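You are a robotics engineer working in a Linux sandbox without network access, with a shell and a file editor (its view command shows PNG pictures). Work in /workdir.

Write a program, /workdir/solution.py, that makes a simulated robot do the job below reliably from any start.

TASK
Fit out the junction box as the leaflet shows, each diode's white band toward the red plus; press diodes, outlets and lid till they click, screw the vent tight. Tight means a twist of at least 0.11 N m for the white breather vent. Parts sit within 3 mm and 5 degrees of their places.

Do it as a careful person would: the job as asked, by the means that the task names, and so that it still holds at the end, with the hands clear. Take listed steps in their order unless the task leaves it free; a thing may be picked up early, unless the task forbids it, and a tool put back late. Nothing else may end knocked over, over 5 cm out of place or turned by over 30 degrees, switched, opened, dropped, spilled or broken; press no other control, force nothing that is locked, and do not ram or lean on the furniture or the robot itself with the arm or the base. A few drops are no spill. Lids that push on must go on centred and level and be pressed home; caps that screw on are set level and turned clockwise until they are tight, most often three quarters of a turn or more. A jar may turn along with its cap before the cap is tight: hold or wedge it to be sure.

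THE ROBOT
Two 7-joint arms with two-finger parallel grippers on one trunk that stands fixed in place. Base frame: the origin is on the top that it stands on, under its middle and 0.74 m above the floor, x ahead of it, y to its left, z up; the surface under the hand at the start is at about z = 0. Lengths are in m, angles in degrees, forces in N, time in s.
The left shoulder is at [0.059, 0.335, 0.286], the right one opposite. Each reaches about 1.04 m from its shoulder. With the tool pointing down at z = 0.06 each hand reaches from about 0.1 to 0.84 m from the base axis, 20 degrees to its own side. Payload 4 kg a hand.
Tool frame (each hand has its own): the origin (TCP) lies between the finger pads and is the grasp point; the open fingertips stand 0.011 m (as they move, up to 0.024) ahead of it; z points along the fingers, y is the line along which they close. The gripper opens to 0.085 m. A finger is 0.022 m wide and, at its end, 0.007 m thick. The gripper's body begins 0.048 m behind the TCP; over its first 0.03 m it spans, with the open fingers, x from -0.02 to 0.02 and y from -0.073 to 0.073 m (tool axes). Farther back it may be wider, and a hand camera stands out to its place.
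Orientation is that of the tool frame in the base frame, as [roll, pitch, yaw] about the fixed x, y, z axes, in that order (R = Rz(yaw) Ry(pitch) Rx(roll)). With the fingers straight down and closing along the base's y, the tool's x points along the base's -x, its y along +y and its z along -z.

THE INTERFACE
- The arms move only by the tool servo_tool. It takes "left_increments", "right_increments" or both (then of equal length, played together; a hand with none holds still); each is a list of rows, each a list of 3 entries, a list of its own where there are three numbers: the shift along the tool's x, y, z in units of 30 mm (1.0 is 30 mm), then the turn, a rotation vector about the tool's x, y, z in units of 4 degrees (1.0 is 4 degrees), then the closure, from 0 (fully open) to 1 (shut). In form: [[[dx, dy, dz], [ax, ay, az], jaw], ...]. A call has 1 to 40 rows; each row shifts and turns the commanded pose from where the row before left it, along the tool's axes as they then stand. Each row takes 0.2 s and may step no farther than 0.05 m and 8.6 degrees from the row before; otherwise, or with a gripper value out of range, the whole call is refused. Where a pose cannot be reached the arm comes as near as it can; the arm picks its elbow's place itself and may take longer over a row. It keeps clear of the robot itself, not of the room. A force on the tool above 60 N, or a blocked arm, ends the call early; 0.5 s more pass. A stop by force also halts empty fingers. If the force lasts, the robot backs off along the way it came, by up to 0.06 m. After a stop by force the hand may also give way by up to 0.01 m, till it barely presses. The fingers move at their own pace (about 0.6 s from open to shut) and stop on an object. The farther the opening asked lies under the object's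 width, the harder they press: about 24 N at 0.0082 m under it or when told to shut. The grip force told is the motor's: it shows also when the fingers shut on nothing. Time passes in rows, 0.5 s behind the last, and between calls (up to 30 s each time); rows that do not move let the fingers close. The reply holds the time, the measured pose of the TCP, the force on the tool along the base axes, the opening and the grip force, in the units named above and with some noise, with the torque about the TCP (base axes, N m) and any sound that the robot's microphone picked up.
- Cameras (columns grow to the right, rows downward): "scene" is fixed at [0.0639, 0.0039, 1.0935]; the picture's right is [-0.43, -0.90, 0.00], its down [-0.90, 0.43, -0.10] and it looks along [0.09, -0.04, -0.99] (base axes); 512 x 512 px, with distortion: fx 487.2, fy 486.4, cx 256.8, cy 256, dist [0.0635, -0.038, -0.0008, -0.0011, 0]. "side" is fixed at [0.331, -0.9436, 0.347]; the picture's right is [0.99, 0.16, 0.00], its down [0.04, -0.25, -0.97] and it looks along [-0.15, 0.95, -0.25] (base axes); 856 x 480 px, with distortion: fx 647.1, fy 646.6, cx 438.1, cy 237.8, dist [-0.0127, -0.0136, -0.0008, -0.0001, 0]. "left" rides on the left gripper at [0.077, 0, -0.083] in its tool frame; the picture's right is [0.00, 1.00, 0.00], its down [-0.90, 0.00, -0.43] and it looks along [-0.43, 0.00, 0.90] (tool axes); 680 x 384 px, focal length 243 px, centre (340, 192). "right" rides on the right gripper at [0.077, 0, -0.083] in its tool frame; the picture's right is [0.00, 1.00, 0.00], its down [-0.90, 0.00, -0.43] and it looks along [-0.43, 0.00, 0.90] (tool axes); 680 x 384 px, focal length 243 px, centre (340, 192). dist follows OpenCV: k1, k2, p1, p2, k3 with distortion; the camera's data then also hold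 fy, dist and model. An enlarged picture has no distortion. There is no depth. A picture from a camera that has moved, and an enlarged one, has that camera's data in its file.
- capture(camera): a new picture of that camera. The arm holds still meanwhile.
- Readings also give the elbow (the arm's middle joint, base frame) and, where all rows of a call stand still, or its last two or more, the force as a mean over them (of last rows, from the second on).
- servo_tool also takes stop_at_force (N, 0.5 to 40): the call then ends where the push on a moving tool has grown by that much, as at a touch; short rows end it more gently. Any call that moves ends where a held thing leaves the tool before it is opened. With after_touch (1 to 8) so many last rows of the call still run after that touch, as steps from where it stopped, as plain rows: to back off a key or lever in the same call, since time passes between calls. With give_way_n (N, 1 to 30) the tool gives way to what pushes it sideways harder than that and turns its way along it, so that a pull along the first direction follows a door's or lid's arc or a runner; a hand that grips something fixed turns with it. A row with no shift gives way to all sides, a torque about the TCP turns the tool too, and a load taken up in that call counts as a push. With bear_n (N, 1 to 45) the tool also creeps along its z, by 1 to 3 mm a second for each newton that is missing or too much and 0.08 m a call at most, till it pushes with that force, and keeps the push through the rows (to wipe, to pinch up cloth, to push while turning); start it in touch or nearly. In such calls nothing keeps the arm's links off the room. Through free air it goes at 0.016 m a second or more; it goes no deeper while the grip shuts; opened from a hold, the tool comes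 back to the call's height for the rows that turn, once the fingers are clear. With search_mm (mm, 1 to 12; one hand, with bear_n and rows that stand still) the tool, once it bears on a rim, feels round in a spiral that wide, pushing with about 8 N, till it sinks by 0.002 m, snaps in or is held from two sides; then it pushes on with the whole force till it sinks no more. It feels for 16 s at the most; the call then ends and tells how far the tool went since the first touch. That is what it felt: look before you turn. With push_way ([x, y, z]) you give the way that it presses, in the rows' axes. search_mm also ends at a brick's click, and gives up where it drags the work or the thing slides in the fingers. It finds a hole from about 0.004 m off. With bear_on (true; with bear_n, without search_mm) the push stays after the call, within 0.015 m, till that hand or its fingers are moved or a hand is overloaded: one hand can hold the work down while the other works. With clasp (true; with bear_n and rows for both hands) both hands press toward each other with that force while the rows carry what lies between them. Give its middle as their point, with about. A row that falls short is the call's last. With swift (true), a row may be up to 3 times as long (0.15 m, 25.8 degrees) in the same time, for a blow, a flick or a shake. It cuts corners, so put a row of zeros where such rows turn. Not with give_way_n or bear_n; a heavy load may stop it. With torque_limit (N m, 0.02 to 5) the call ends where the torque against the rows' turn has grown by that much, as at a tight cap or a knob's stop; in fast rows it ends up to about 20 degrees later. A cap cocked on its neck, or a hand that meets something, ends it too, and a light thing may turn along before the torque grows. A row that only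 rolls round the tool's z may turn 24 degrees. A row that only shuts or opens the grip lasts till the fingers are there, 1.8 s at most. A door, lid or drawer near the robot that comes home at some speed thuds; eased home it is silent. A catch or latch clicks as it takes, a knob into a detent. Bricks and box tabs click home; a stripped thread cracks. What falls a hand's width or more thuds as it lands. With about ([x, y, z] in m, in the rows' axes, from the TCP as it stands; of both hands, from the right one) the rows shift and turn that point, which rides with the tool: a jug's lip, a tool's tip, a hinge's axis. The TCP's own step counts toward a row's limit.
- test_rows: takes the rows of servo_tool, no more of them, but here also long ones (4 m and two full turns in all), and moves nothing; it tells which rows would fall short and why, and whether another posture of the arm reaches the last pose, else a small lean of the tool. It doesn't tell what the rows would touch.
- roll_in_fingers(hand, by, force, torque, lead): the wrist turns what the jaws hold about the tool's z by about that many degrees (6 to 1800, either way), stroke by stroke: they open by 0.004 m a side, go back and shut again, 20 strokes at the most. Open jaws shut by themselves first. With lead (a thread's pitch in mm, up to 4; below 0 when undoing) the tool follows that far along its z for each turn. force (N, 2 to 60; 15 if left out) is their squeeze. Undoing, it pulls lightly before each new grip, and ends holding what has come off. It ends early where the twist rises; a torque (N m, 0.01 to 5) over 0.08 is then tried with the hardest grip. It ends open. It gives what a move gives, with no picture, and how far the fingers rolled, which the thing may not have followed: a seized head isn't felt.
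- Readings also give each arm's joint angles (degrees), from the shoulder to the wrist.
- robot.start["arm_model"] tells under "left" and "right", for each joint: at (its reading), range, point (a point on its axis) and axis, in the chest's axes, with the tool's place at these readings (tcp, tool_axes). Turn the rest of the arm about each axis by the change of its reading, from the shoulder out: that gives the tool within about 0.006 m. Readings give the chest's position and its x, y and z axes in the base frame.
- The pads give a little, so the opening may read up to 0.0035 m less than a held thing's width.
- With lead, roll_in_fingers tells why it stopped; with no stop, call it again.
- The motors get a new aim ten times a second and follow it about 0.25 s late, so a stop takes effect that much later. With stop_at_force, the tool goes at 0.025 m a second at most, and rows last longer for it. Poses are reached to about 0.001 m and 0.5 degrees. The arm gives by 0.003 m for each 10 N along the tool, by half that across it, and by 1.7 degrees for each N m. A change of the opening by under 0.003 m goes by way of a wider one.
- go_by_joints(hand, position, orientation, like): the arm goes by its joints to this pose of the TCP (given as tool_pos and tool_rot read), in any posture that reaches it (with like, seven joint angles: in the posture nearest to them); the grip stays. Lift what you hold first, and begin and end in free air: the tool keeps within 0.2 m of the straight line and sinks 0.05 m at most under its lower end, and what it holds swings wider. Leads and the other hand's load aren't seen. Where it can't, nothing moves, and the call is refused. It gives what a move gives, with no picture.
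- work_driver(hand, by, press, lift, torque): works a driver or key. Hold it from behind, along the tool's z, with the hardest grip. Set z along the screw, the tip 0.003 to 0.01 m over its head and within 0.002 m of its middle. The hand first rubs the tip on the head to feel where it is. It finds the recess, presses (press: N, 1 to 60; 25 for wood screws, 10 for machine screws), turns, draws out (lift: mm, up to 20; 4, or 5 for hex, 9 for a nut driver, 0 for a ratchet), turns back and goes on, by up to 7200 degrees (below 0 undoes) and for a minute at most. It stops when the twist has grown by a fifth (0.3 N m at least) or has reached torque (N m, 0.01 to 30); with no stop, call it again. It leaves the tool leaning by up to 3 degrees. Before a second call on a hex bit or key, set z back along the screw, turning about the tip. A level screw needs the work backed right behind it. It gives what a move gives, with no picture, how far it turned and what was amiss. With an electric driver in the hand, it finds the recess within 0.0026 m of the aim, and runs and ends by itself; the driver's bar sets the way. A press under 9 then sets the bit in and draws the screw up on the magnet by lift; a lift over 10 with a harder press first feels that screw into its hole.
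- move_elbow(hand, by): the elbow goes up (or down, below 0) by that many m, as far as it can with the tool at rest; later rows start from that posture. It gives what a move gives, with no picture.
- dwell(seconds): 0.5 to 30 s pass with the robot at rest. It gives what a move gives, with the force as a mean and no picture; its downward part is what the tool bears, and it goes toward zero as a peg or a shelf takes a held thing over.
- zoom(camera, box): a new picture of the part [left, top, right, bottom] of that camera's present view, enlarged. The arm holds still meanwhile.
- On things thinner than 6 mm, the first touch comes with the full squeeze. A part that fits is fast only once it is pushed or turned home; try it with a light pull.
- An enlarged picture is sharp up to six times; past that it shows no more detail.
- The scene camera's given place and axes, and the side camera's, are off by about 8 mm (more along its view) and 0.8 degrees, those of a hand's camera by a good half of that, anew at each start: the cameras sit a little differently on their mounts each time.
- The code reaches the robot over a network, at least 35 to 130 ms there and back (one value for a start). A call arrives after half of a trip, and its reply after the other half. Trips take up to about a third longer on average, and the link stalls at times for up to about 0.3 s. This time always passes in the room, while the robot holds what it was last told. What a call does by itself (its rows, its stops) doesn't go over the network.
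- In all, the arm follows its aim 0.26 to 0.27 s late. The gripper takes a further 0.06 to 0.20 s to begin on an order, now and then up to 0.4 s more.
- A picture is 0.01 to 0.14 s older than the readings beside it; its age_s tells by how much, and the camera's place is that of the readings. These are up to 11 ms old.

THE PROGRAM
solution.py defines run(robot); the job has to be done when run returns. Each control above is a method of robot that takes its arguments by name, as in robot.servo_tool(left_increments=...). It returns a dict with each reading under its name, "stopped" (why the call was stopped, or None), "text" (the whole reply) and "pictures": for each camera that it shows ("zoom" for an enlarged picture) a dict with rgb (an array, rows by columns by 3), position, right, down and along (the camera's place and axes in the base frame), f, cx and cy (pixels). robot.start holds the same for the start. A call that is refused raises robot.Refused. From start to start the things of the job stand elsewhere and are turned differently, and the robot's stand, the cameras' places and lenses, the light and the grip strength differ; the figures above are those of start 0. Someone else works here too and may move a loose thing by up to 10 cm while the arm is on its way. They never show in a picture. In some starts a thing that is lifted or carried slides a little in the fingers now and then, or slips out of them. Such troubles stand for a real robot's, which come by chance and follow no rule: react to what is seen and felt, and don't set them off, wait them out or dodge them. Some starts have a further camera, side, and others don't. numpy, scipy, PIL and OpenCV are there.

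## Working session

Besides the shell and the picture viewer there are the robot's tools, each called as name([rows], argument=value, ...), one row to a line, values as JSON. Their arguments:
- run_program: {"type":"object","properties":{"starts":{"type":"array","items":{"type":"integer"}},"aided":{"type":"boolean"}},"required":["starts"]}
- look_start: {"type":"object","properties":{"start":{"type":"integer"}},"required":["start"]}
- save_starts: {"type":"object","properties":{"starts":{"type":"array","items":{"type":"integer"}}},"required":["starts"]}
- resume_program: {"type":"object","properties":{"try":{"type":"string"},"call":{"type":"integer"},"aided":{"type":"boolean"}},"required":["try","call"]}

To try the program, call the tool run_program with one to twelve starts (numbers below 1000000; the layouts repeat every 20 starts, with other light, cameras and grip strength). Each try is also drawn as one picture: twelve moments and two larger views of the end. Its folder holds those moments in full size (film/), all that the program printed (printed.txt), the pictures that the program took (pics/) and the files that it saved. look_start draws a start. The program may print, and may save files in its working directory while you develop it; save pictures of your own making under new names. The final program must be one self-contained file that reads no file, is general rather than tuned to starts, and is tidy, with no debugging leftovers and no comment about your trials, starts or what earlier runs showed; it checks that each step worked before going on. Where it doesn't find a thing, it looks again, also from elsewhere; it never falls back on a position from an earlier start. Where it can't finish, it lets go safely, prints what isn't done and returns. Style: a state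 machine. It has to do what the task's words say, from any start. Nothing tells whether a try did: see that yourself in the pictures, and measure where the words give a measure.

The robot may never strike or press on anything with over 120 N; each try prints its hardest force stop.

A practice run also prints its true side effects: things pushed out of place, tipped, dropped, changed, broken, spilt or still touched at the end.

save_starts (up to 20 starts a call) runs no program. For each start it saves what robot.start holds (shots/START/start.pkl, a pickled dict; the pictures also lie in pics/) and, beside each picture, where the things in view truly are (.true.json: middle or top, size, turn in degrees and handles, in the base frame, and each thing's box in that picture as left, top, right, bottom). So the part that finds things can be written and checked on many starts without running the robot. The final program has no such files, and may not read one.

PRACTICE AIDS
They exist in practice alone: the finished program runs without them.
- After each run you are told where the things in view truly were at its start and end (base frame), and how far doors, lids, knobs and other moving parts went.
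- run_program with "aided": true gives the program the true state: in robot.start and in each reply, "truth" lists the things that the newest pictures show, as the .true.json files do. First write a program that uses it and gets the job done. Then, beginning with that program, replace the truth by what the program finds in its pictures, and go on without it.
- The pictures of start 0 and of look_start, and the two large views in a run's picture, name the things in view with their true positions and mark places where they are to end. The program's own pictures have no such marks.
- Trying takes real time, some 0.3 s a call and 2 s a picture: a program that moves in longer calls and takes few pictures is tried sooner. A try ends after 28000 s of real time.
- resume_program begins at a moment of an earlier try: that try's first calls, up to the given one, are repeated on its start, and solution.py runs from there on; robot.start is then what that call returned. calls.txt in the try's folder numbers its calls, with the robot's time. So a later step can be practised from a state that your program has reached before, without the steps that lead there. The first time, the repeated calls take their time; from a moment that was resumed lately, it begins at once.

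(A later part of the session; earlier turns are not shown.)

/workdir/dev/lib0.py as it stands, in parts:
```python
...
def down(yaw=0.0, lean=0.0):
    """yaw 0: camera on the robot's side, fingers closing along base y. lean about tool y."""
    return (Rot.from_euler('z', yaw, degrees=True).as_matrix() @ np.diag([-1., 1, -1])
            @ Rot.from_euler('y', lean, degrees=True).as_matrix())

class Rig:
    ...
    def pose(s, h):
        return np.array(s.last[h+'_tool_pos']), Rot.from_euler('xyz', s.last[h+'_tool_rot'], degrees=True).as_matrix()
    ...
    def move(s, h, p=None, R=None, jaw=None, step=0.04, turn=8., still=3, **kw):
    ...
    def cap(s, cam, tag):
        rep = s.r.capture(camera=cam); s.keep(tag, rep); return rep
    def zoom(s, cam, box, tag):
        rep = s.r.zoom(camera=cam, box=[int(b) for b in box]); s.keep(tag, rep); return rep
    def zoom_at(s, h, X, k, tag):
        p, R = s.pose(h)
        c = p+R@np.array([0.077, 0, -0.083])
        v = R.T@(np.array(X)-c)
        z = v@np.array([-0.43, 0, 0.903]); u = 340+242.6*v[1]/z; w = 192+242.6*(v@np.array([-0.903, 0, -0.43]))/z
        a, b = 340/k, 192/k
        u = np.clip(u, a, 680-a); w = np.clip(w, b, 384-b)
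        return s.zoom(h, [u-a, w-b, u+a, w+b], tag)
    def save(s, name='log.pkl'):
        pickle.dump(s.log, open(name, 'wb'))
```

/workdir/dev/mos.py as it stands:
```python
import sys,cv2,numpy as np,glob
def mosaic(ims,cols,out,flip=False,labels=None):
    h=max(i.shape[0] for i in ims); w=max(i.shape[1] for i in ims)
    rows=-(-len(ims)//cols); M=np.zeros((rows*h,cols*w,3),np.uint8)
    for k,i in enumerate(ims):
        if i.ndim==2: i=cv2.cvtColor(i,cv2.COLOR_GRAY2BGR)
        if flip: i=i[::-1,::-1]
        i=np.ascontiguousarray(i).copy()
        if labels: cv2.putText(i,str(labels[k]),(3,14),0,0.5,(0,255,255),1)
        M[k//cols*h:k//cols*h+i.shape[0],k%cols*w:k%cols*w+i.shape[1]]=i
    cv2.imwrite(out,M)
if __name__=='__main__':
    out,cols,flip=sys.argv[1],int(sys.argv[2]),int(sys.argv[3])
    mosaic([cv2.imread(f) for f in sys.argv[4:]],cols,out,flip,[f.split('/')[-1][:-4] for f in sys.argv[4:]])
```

View /workdir/view/a.png

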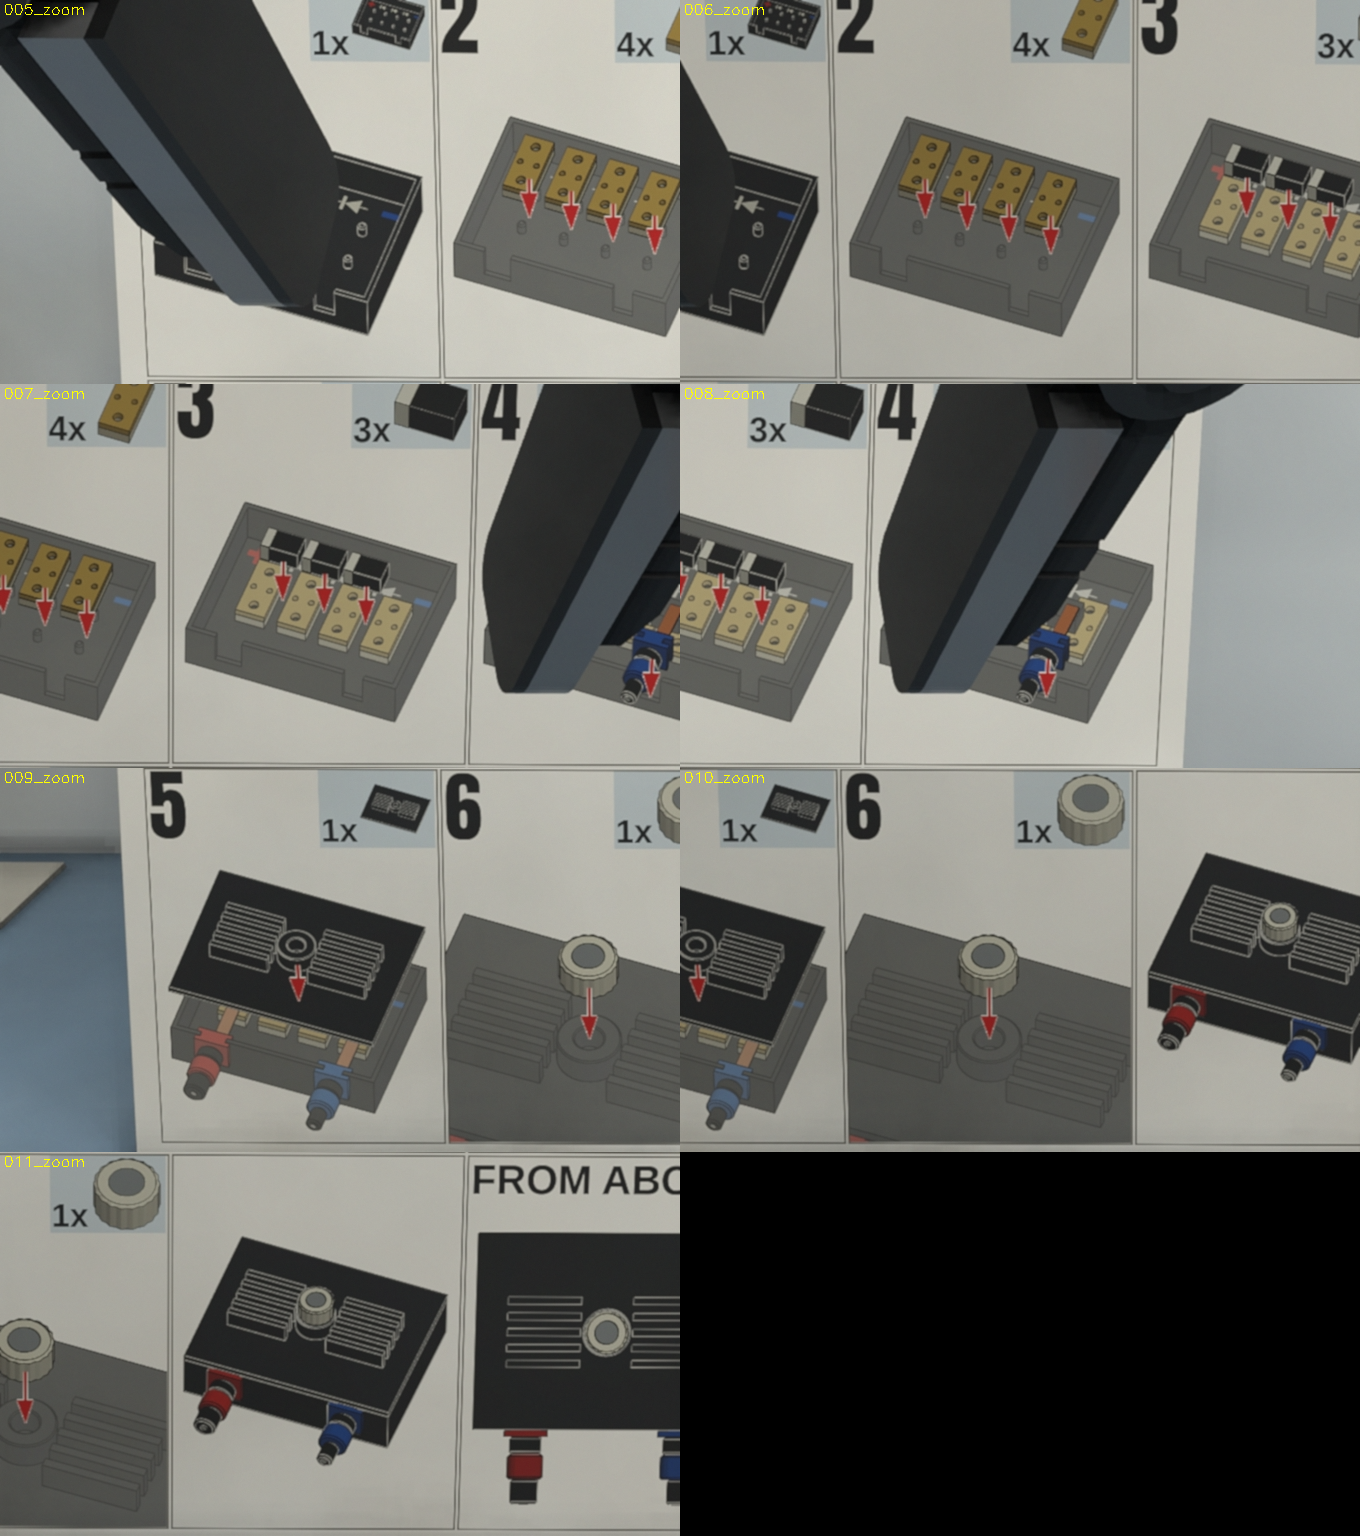

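View /workdir/view/b.png

```text
The path /workdir/view/b.png does not exist. Please provide a valid path.
```

```bash
cd /workdir; cat >> dev/lib0.py <<'E'
    def view(s, h, X, dist, yaw, tilt):
        """camera looks at X from dist; tilt 0 = straight down, else leaning outward"""
        R = down(yaw, 25.4 - tilt)
        c = np.array(X) - dist*(R@np.array([-0.4295, 0, 0.9031]))
        p = c - R@np.array([0.077, 0, -0.083])
        return s.move(h, p, R)
E
cat > dev/e1.py <<'E'
def run(robot):
    g = Rig(robot)
    g.move('left', [0.3, 0.45, 0.3], down())
    H = [0.378, -0.08, 0.01]
    for yaw, tilt, d in ((0, 0, .2), (0, 25, .22), (90, 25, .22), (-90, 25, .22), (0, 50, .25)):
        g.view('right', H, d, yaw, tilt)
        g.zoom_at('right', H, 2.2, 'H')
    for X, yaws in (([0.259, 0.055, 0.01], (0, 90)), ([0.284, -0.109, 0.01], (0,)), ([0.338, -0.26, 0.01], (0, 90))):
        g.view('right', X, .15, 0, 0)
        g.zoom_at('right', X, 6 if X[1] > -.2 else 2.8, 'top')
        for yaw in yaws:
            g.view('right', X, .24, yaw, 55)
            g.zoom_at('right', X, 6, 'obl')
    g.view('right', X, .15, 90, 0)
    g.zoom_at('right', X, 4.5, 'top')
    X = [0.456, -0.283, 0.011]
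    g.view('right', X, .2, 12, 0); g.zoom_at('right', X, 2.6, 'top')
    g.view('right', X, .25, 12, 55); g.zoom_at('right', X, 3.5, 'top')
    X = [0.498, -0.159, 0.005]
    g.view('right', X, .15, -60, 0); g.zoom_at('right', X, 6, 'top')
    g.move('right', [0.3, -0.2, 0.3], down())
    for box in ([490, 350, 632, 410], [580, 350, 730, 430], [470, 265, 612, 345], [300, 300, 442, 380]):
        g.zoom('side', box, 'side')
    g.save()
E
cat dev/lib0.py dev/e1.py > solution.py
```

```text
(no output)
```

run_program(starts=[0], aided=true)

```text
start 0: the program ran to its end; ended at 59 s after 40 calls; force stops 0; side effects: none; picture: runs/005_start0/film.png
truly, at the start (base frame, m): brass terminal block middle [0.181, -0.068, 0.005], turned 87.0 degrees; brass terminal block middle [0.493, 0.075, 0.005], turned 7.0 degrees; brass terminal block middle [0.157, 0.243, 0.005], turned 107.0 degrees; brass terminal block middle [0.498, -0.159, 0.005], turned -107.0 degrees; bypass diode middle [0.259, 0.055, 0.01], turned 89.0 degrees; bypass diode middle [0.512, -0.01, 0.01], turned 124.0 degrees; bypass diode middle [0.278, 0.215, 0.01], turned 79.0 degrees; red cable outlet middle [0.338, -0.26, 0.01], turned 92.0 degrees; blue cable outlet middle [0.08, -0.208, 0.01], turned 92.0 degrees; finned lid middle [0.456, -0.283, 0.011], turned 102.0 degrees; white breather vent middle [0.284, -0.109, 0.01], turned -91.0 degrees; scrap tray middle [0.428, 0.33, 0.015], turned -90.0 degrees; diode board middle [0.408, 0.11, 0.006], turned -90.0 degrees; worn wheel middle [0.288, 0.34, 0.013], turned -90.0 degrees; roller leaflet middle [0.637, 0.48, 0.133], turned -90.0 degrees; junction box housing middle [0.378, -0.08, 0.021], turned -90.0 degrees
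truly, at the end (base frame, m): brass terminal block middle [0.181, -0.068, 0.005], turned 87.0 degrees; brass terminal block middle [0.493, 0.075, 0.005], turned 7.0 degrees; brass terminal block middle [0.157, 0.243, 0.005], turned 107.0 degrees; brass terminal block middle [0.498, -0.159, 0.005], turned -107.0 degrees; bypass diode middle [0.259, 0.055, 0.01], turned 89.0 degrees; bypass diode middle [0.512, -0.01, 0.01], turned 124.0 degrees; bypass diode middle [0.278, 0.215, 0.01], turned 79.0 degrees; red cable outlet middle [0.338, -0.26, 0.01], turned 92.0 degrees; blue cable outlet middle [0.08, -0.208, 0.01], turned 92.0 degrees; finned lid middle [0.456, -0.283, 0.011], turned 102.0 degrees; white breather vent middle [0.284, -0.109, 0.01], turned -91.0 degrees; worn wheel middle [0.288, 0.34, 0.013], turned -90.0 degrees; junction box housing middle [0.378, -0.08, 0.021], turned -90.0 degrees; scrap tray middle [0.428, 0.33, 0.015], turned -90.0 degrees; roller parts board middle [0.368, 0.62, 0.01], turned -90.0 degrees; new wheel middle [0.428, 0.62, 0.021], turned -90.0 degrees
3 0.0 None t 13.4 rt 1.2 [-0.3, 90.4, -118.3, 109.9, 80.0, 117.4, 175.4]
move right [ 0.2909 -0.08    0.1272] err [-0.  -0.3 -0.6] [ 0.09 -0.3  -0.06] F [0.2, 0.5, -0.2] w 0.0853 0.0 None t 17.5 rt 2.4 [15.3, 57.5, -90.6, 133.9, 79.2, 89.3, 32.5]
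move right [0.2929 0.055  0.052 ] err [-0.3  0.  -0.4] [-0.   0.1  0.1] F [0.7, 0.3, 0.2] w 0.0853 0.1 None t 20.3 rt 1.5 [11.9, 87.6, -92.5, 86.6, 62.5, 88.8, 81.1]
move right [0.1703 0.055  0.1134] err [-0.5 -0.7  0.6] [-0.09  0.   -0.15] F [-0.1, -1.1, -0.1] w 0.0853 0.1 None t 23.0 rt 1.4 [52.3, 60.4, -76.7, 114.5, 76.9, 95.1, 19.7]
move right [ 0.259  -0.0337  0.1134] err [ 1.   0.4 -0. ] [ 0.  -0.   0.2] F [0.2, 0.5, 0.8] w 0.0853 0.0 None t 27.2 rt 2.0 [-15.0, 49.4, -78.5, 139.4, 91.2, 28.1, 139.0]
move right [ 0.3179 -0.109   0.052 ] err [-0.3  0.4 -0.7] [0.18 0.1  0.11] F [-0.1, 1.3, 0.7] w 0.0853 0.0 None t 31.1 rt 1.8 [-5.1, 59.7, -58.5, 104.6, 34.3, 62.4, 113.0]
move right [ 0.1953 -0.109   0.1134] err [-0.1  0.9 -0.4] [-0.35 -0.1  -0.4 ] F [-1.1, 0.4, 0.7] w 0.0853 0.0 None t 34.3 rt 1.5 [74.7, 21.3, -24.6, 144.0, 64.4, 43.1, 22.9]
move right [ 0.3719 -0.26    0.052 ] err [ 0.   0.5 -1.1] [0.27 0.1  0.17] F [-0.4, -0.1, 0.3] w 0.0853 0.1 None t 39.8 rt 2.5 [-31.6, 79.0, -83.5, 104.0, 56.7, 89.8, 111.2]
move right [ 0.2493 -0.26    0.1134] err [ 48.3  -0.2 -23.9] [-0.11 21.6   0.07] F [0.5, 0.8, 0.1] w 0.0853 0.0 None t 41.5 rt 1.0 [-34.2, 54.7, -92.1, 145.0, 74.8, 65.4, 70.7]
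move right [ 0.338  -0.3487  0.1134] err [-36.7  86.3 -22.1] [-16.69  16.59 -84.79] F [-0.4, 0.0, 0.0] w 0.0853 0.1 None t 42.6 rt 0.7 [-37.8, 46.9, -86.0, 144.9, 74.3, 54.2, 81.0]
move right [ 0.338  -0.2261  0.052 ] err [ 0.3 -0.9  0.6] [ 0.3 -0.  -0.3] F [-0.3, -0.2, 0.2] w 0.0853 0.2 None t 46.3 rt 1.7 [-3.6, 66.6, -74.1, 120.7, 67.6, 88.9, 161.0]
move right [ 0.4891 -0.276   0.103 ] err [-0.7  1.1  0.3] [-0.33  0.24  0.23] F [-0.1, -0.4, 0.3] w 0.0853 0.0 None t 49.6 rt 1.9 [-20.4, 66.5, -66.8, 76.9, 46.5, 96.2, 145.8]
move right [ 0.3612 -0.3032  0.1201] err [17.6  3.9 -2.6] [-1.61  7.22 -0.34] F [-0.1, -0.5, 0.1] w 0.0853 0.0 None t 52.0 rt 1.2 [-53.4, 36.4, -78.7, 144.8, 90.8, 36.8, 94.6]
move right [ 0.5149 -0.1883  0.047 ] err [-0.2  1.3  1.6] [-0.04 -0.13  0.56] F [-0.7, 0.5, 0.1] w 0.0853 0.0 None t 55.5 rt 1.7 [-28.4, 67.3, -62.8, 88.8, 36.5, 60.1, 84.4]
move right [ 0.3 -0.2  0.3] err [-0.3 -0.4 -1.2] [-0.  -0.1 -0.2] F [0.3, 0.0, -0.3] w 0.0853 0.1 None t 58.6 rt 1.5 [-45.1, 33.4, -110.0, 110.3, 31.5, 83.5, 107.4]
```

```bash
cd /workdir; Z=($(ls runs/005_start0/pics/*zoom.png)); python3 dev/mos.py view/a.png 2 1 ${Z[@]:0:5};  python3 dev/mos.py view/b.png 3 1 ${Z[@]:5:12}; python3 dev/mos.py view/c.png 2 0 ${Z[@]:17:4}
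```

```text
(no output)
```

View /workdir/view/a.png

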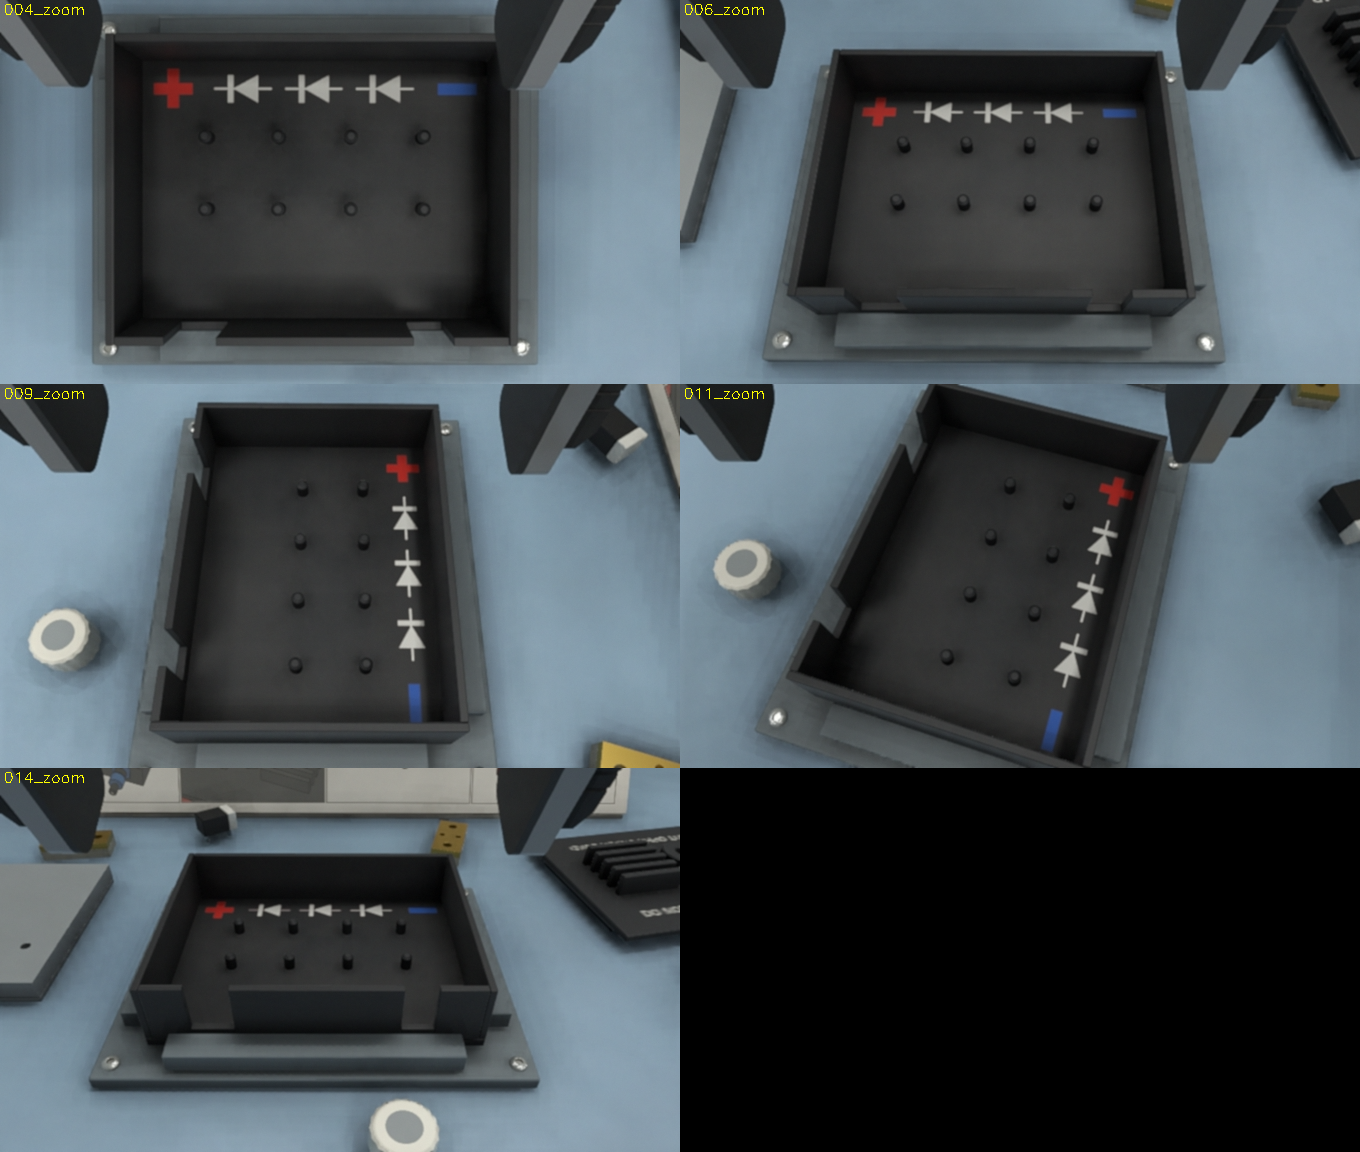

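View /workdir/view/b.png

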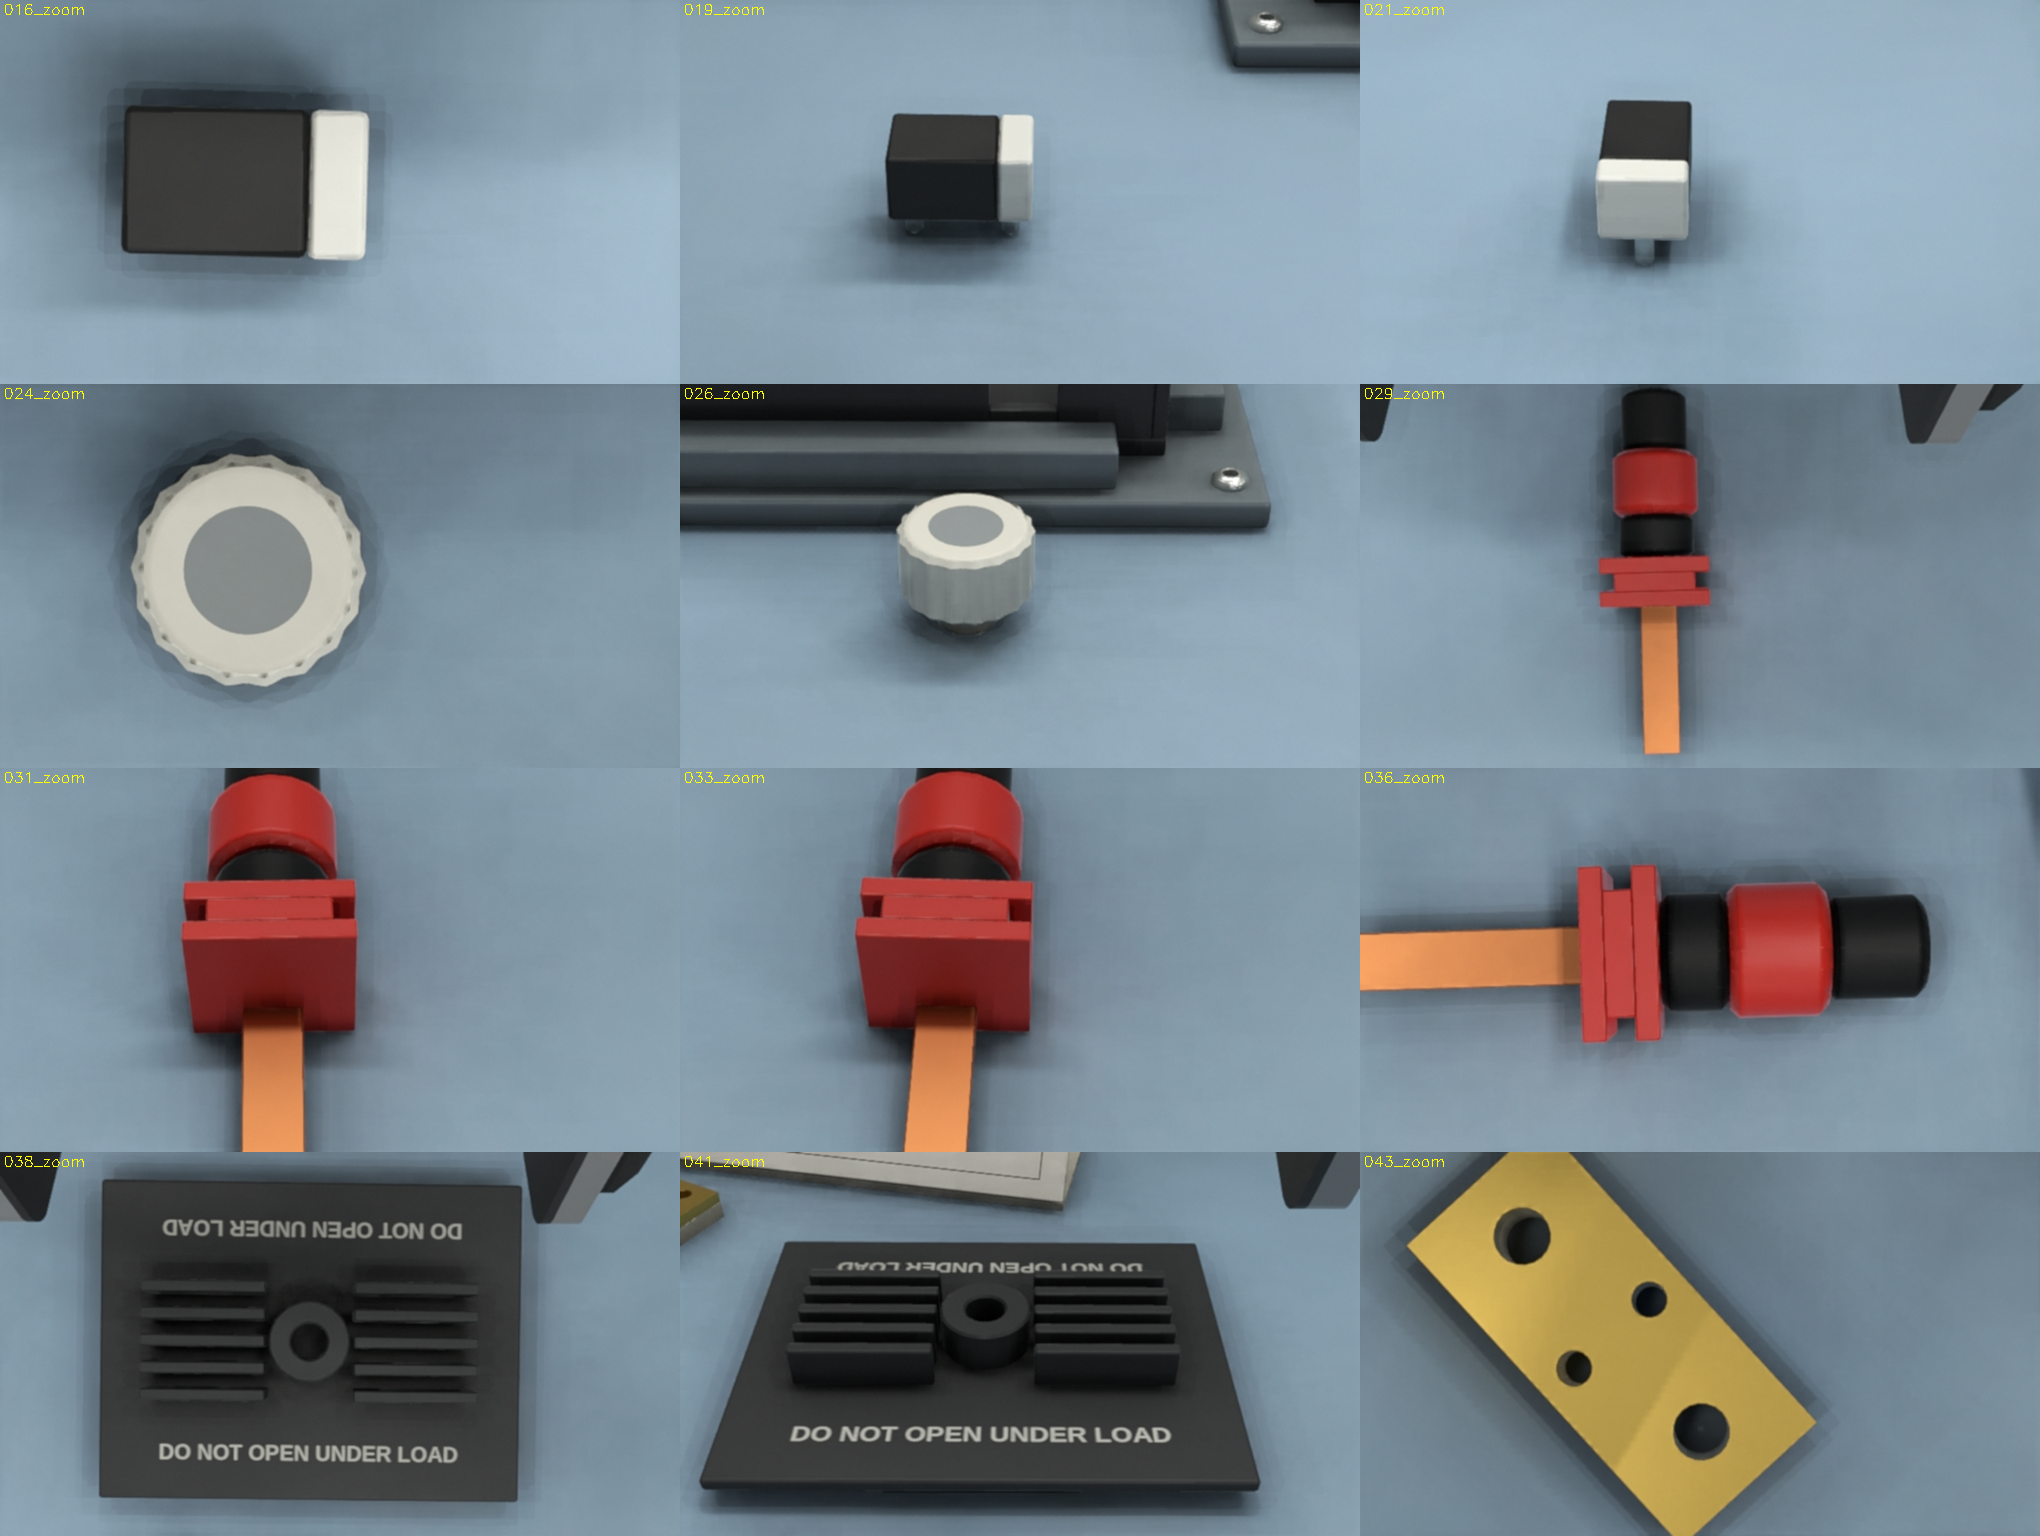

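View /workdir/view/c.png

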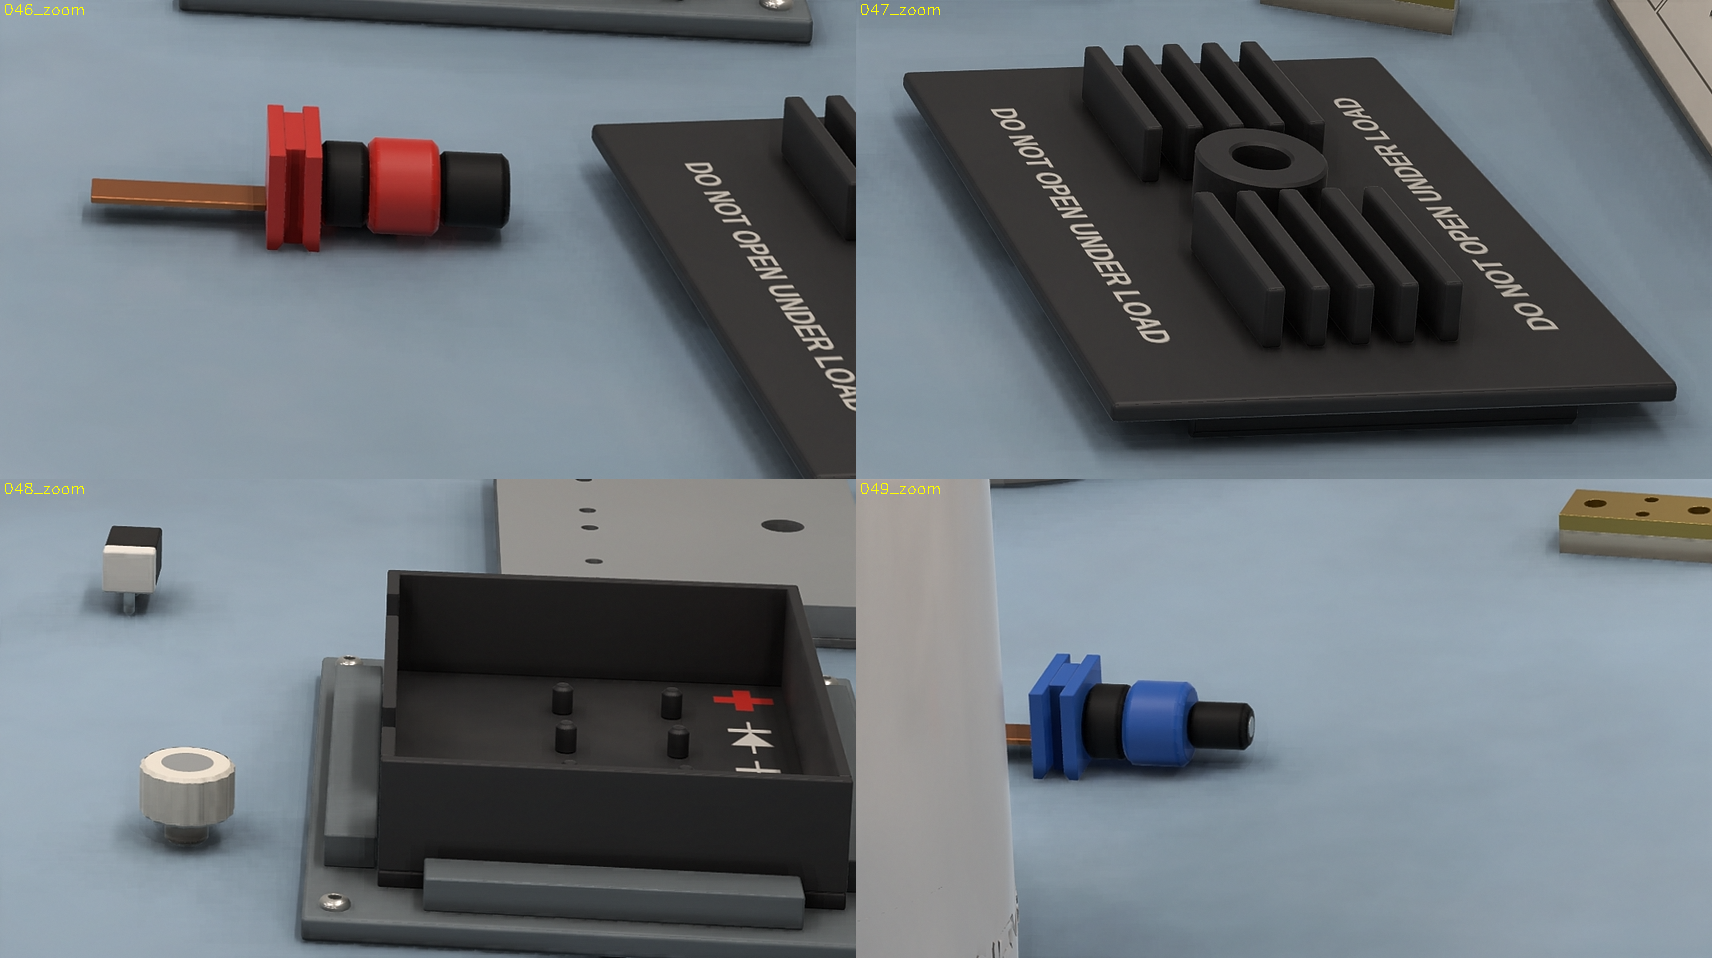

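```bash
cd /workdir; cat >> dev/lib0.py <<'E'
    def fk(s, h, q):
        m = s.r.start['arm_model'][h]
        R, t = np.eye(3), np.array(s.r.start['chest position']); ax = []; pt = []
        for a, c, d in zip(np.array(m['axis']), np.array(m['point']), np.radians(np.array(q)-m['at'])):
            ax.append(R@a); pt.append(R@c+t)
            Ri = cv2.Rodrigues(a*d)[0]
            t = t+R@(c-Ri@c); R = R@Ri
        return R@m['tcp']+t, R@np.array(m['tool_axes']).T, np.array(ax), np.array(pt)
    def ik(s, h, p, R):
        sg = 1 if h == 'right' else -1
        W = np.array(p)-0.31*R[:, 2]
        az = np.degrees(np.arctan2(W[1]+sg*0.33, W[0]-0.06))
        yaw = np.degrees(np.arctan2(-R[0, 1], R[1, 1]))
        q = np.array([sg*az, 40, 0, 100, 0, 40, sg*((yaw-az) % 360-180)])
        for i in range(30):
            P, Q, ax, pt = s.fk(h, q)
            e = np.r_[p-P, 0.3*Rot.from_matrix(R@Q.T).as_rotvec()]
            J = np.r_[np.cross(ax, P-pt).T, 0.3*ax.T]; J[:, 2] = 0
            q = q+np.clip(np.degrees(np.linalg.solve(J.T@J+1e-4*np.eye(7), J.T@e)), -20, 20)
        q[6] = (q[6]+180) % 360-180
        return q, np.linalg.norm(e)
    def go(s, h, p, R):
        q, e = s.ik(h, np.array(p), R); t = time.time()
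        try:
            s.last = s.r.go_by_joints(hand=h, position=[float(v) for v in p], orientation=Rot.from_matrix(R).as_euler('xyz', degrees=True).tolist(), like=np.clip(q, -174, 174).tolist())
        except s.r.Refused as ex:
            print('REFUSED', ex, np.round(q), e); return None
        P, Q = s.pose(h)
        print('go', h, np.round(p, 3), 'err', np.round((P-p)*1000, 1), np.round(q), s.last[h+'_joint angles'], s.last['stopped'], 't', s.last['time'], 'rt %.1f' % (time.time()-t))
        return s.last
    def goview(s, h, X, dist, yaw, tilt):
        R = down(yaw, 25.4 - tilt)
        c = np.array(X) - dist*(R@np.array([-0.4295, 0, 0.9031]))
        p = c - R@np.array([0.077, 0, -0.083])
        if s.go(h, p, R): return s.move(h, p, R)
E
cat > dev/e1.py <<'E'
def run(robot):
    g = Rig(robot)
    print(g.go('left', [0.3, 0.55, 0.3], down(-60))['text'])
    H = [0.378, -0.08, 0.01]
    g.move('right', [0.38, -0.1, 0.2], down())
    print(robot.test_rows(right_increments=[[[0,0,0],[0,0,-30],0],[[8,0,0],[0,0,0],0]]))
    print(robot.test_rows(right_increments=[[[0,0,0],[0,0,30],0],[[0,0,3],[0,0,0],0]]))
    print(robot.test_rows(right_increments=[[[10,3,0],[0,0,0],0],[[0,0,6],[0,0,0],0]]))
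    for h in ('right', 'left'):
        for yaw, tilt, d in ((0, 0, .22), (0, 25, .24), (-90, 25, .24), (-90, 5, .22), (180, 25, .24), (180, 40, .26), (90, 25, .24), (90, 10, .35)):
            g.goview(h, H, d, yaw, tilt)
            g.zoom_at(h, H, 2.2*d/.22, 'H')
            g.zoom_at(h, [0.413, -0.08, 0.009], 5, 'Hz')
        if h == 'right':
            for yaw, jaw in ((0, 0), (-90, 0), (-90, .5), (-90, 1)):
                g.go('right', [0.36, -0.45, 0.1], down(yaw))
                g.move('right', [0.36, -0.45, 0.1], down(yaw), jaw=jaw, still=6)
                g.cap('side', 'grip'); g.zoom('side', [400, 260, 800, 480], 'gripz'); g.cap('right', 'grip')
            g.move('right', jaw=0, still=4)
    g.cap('side', 'mast')
    g.save()
E
cat dev/lib0.py dev/e1.py > solution.py
```

```text
(no output)
```

run_program(starts=[0], aided=true)

```text
start 0: the program ran to its end; ended at 150 s after 91 calls; force stops 0; side effects: none; picture: runs/006_start0/film.png
truly, at the start (base frame, m): brass terminal block middle [0.181, -0.068, 0.005], turned 87.0 degrees; brass terminal block middle [0.493, 0.075, 0.005], turned 7.0 degrees; brass terminal block middle [0.157, 0.243, 0.005], turned 107.0 degrees; brass terminal block middle [0.498, -0.159, 0.005], turned -107.0 degrees; bypass diode middle [0.259, 0.055, 0.01], turned 89.0 degrees; bypass diode middle [0.512, -0.01, 0.01], turned 124.0 degrees; bypass diode middle [0.278, 0.215, 0.01], turned 79.0 degrees; red cable outlet middle [0.338, -0.26, 0.01], turned 92.0 degrees; blue cable outlet middle [0.08, -0.208, 0.01], turned 92.0 degrees; finned lid middle [0.456, -0.283, 0.011], turned 102.0 degrees; white breather vent middle [0.284, -0.109, 0.01], turned -91.0 degrees; scrap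 tray middle [0.428, 0.33, 0.015], turned -90.0 degrees; diode board middle [0.408, 0.11, 0.006], turned -90.0 degrees; worn wheel middle [0.288, 0.34, 0.013], turned -90.0 degrees; roller leaflet middle [0.637, 0.48, 0.133], turned -90.0 degrees; junction box housing middle [0.378, -0.08, 0.021], turned -90.0 degrees
truly, at the end (base frame, m): brass terminal block middle [0.181, -0.068, 0.005], turned 87.0 degrees; brass terminal block middle [0.493, 0.075, 0.005], turned 7.0 degrees; brass terminal block middle [0.157, 0.243, 0.005], turned 107.0 degrees; brass terminal block middle [0.498, -0.159, 0.005], turned -107.0 degrees; bypass diode middle [0.259, 0.055, 0.01], turned 89.0 degrees; bypass diode middle [0.512, -0.01, 0.01], turned 124.0 degrees; bypass diode middle [0.278, 0.215, 0.01], turned 79.0 degrees; red cable outlet middle [0.338, -0.26, 0.01], turned 92.0 degrees; blue cable outlet middle [0.08, -0.208, 0.01], turned 92.0 degrees; finned lid middle [0.456, -0.283, 0.011], turned 102.0 degrees; white breather vent middle [0.284, -0.109, 0.01], turned -91.0 degrees; junction box housing middle [0.378, -0.08, 0.021], turned -90.0 degrees; junction box leaflet middle [0.637, -0.08, 0.133], turned -90.0 degrees; diode board middle [0.408, 0.11, 0.006], turned -90.0 degrees; untidy teal t-shirt middle [0.316, -0.79, 0.008], its own corners (two of the hem, then the upper outer ends) [[0.125, -0.697, 0.002], [0.232, -0.61, 0.002], [0.13, -0.799, 0.008], [0.117, -0.723, 0.001]], the middle of its top edge [0.453, -0.603, 0.011], 33% lying open
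8. -16.  87. 144.] [38.8, 55.7, -3.1, 57.3, -13.8, 86.9, 142.0] None t 103.6 rt 6.7
move left [ 0.4118 -0.08    0.122 ] err [-0.6  0.3  0.4] [ 0.  -0.3  0.1] F [0.6, 0.3, 0.6] w 0.085 0.1 None t 105.0 rt 1.1 [38.9, 55.1, -3.1, 58.3, -13.7, 86.1, 142.1]
go left [ 0.353 -0.08   0.144] err [-0.2 -0.1  0.1] [ 54.  35.   0.  88.  -0.  56. 126.] [54.8, 35.5, 1.0, 88.2, -1.0, 56.7, 126.4] None t 107.7 rt 1.4
move left [ 0.3529 -0.08    0.1439] err [-0.2 -0.1  0.1] [-0.3  0.3 -0.3] F [0.8, 0.6, -0.2] w 0.085 0.1 None t 109.1 rt 0.9 [54.3, 35.4, 0.6, 88.4, -1.3, 56.4, 127.3]
go left [ 0.378 -0.055  0.144] err [ 0.2  0.3 -0.3] [  50.   35.    0.   89.    0.   56. -141.] [51.4, 34.9, 1.6, 89.5, -0.9, 55.8, -139.5] None t 123.5 rt 7.2
move left [ 0.378  -0.0549  0.1439] err [ 0.2  0.3 -0.4] [-0.1  0.  -0.1] F [0.5, 0.9, 0.2] w 0.085 0.0 None t 124.9 rt 1.2 [51.4, 34.9, 1.6, 89.5, -0.9, 55.8, -139.5]
go left [ 0.378 -0.104  0.125] err [ 0.3 -0.1  0.1] [  59.   54.    0.   59.   10.   85. -152.] [60.5, 53.5, 2.5, 59.2, 8.5, 85.0, -151.0] None t 127.4 rt 1.4
move left [ 0.378  -0.1039  0.1245] err [-0.1  0.3 -0.3] [-0.   -0.09 -0.33] F [-0.3, -0.5, 0.8] w 0.085 0.0 None t 128.8 rt 0.7 [60.6, 53.4, 2.4, 59.5, 8.7, 84.8, -150.7]
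go left [ 0.403 -0.08   0.144] err [0.3 0.  0.2] [ 50.  39.   0.  82.   0.  59. -50.] [50.0, 38.8, -0.1, 81.7, 0.4, 59.4, -50.5] None t 134.9 rt 3.3
move left [ 0.4031 -0.08    0.1439] err [0.1 0.  0.1] [-0.  -0.3 -0.3] F [0.2, -0.2, 0.4] w 0.085 0.1 None t 136.3 rt 1.1 [50.1, 38.6, -0.1, 82.3, 0.7, 58.7, -50.3]
go left [ 0.45  -0.08   0.148] err [-0.1 -0.2  0.2] [ 41.  51.   0.  59. -10.  82. -39.] [40.8, 50.8, -0.7, 58.6, -9.2, 81.9, -38.9] None t 138.5 rt 1.2
move left [ 0.4498 -0.08    0.1482] err [0.4 0.9 0. ] [-0.  -0.   0.3] F [0.1, 0.2, 0.2] w 0.085 0.1 None t 139.9 rt 0.8 [40.7, 50.6, -0.6, 58.9, -9.3, 81.7, -39.2]
go left [ 0.378 -0.105  0.144] err [ 0.3 -0.3 -0. ] [54. 39.  0. 81. -0. 59. 37.] [52.4, 39.3, -2.0, 80.9, 1.1, 59.5, 35.5] None t 144.7 rt 2.4
move left [ 0.378  -0.1051  0.1439] err [ 0.2 -0.2 -0. ] [-0.   0.1  0.1] F [0.8, 0.3, 0.0] w 0.085 0.0 None t 146.1 rt 1.1 [52.4, 39.3, -2.0, 81.0, 1.1, 59.5, 35.5]
go left [ 0.378 -0.089  0.254] err [-0.1  0.2  0.1] [ 46.  24.   0.  88. -13.  57.  49.] [45.3, 24.0, -1.9, 88.0, -11.4, 57.1, 48.5] None t 147.8 rt 0.9
move left [ 0.378  -0.0888  0.2542] err [ 0.  -0.1 -0.2] [ 0.1  -0.1  -0.07] F [0.5, -0.3, -0.1] w 0.085 0.1 None t 149.2 rt 0.7 [45.3, 24.1, -1.9, 87.9, -11.4, 57.2, 48.5]
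```

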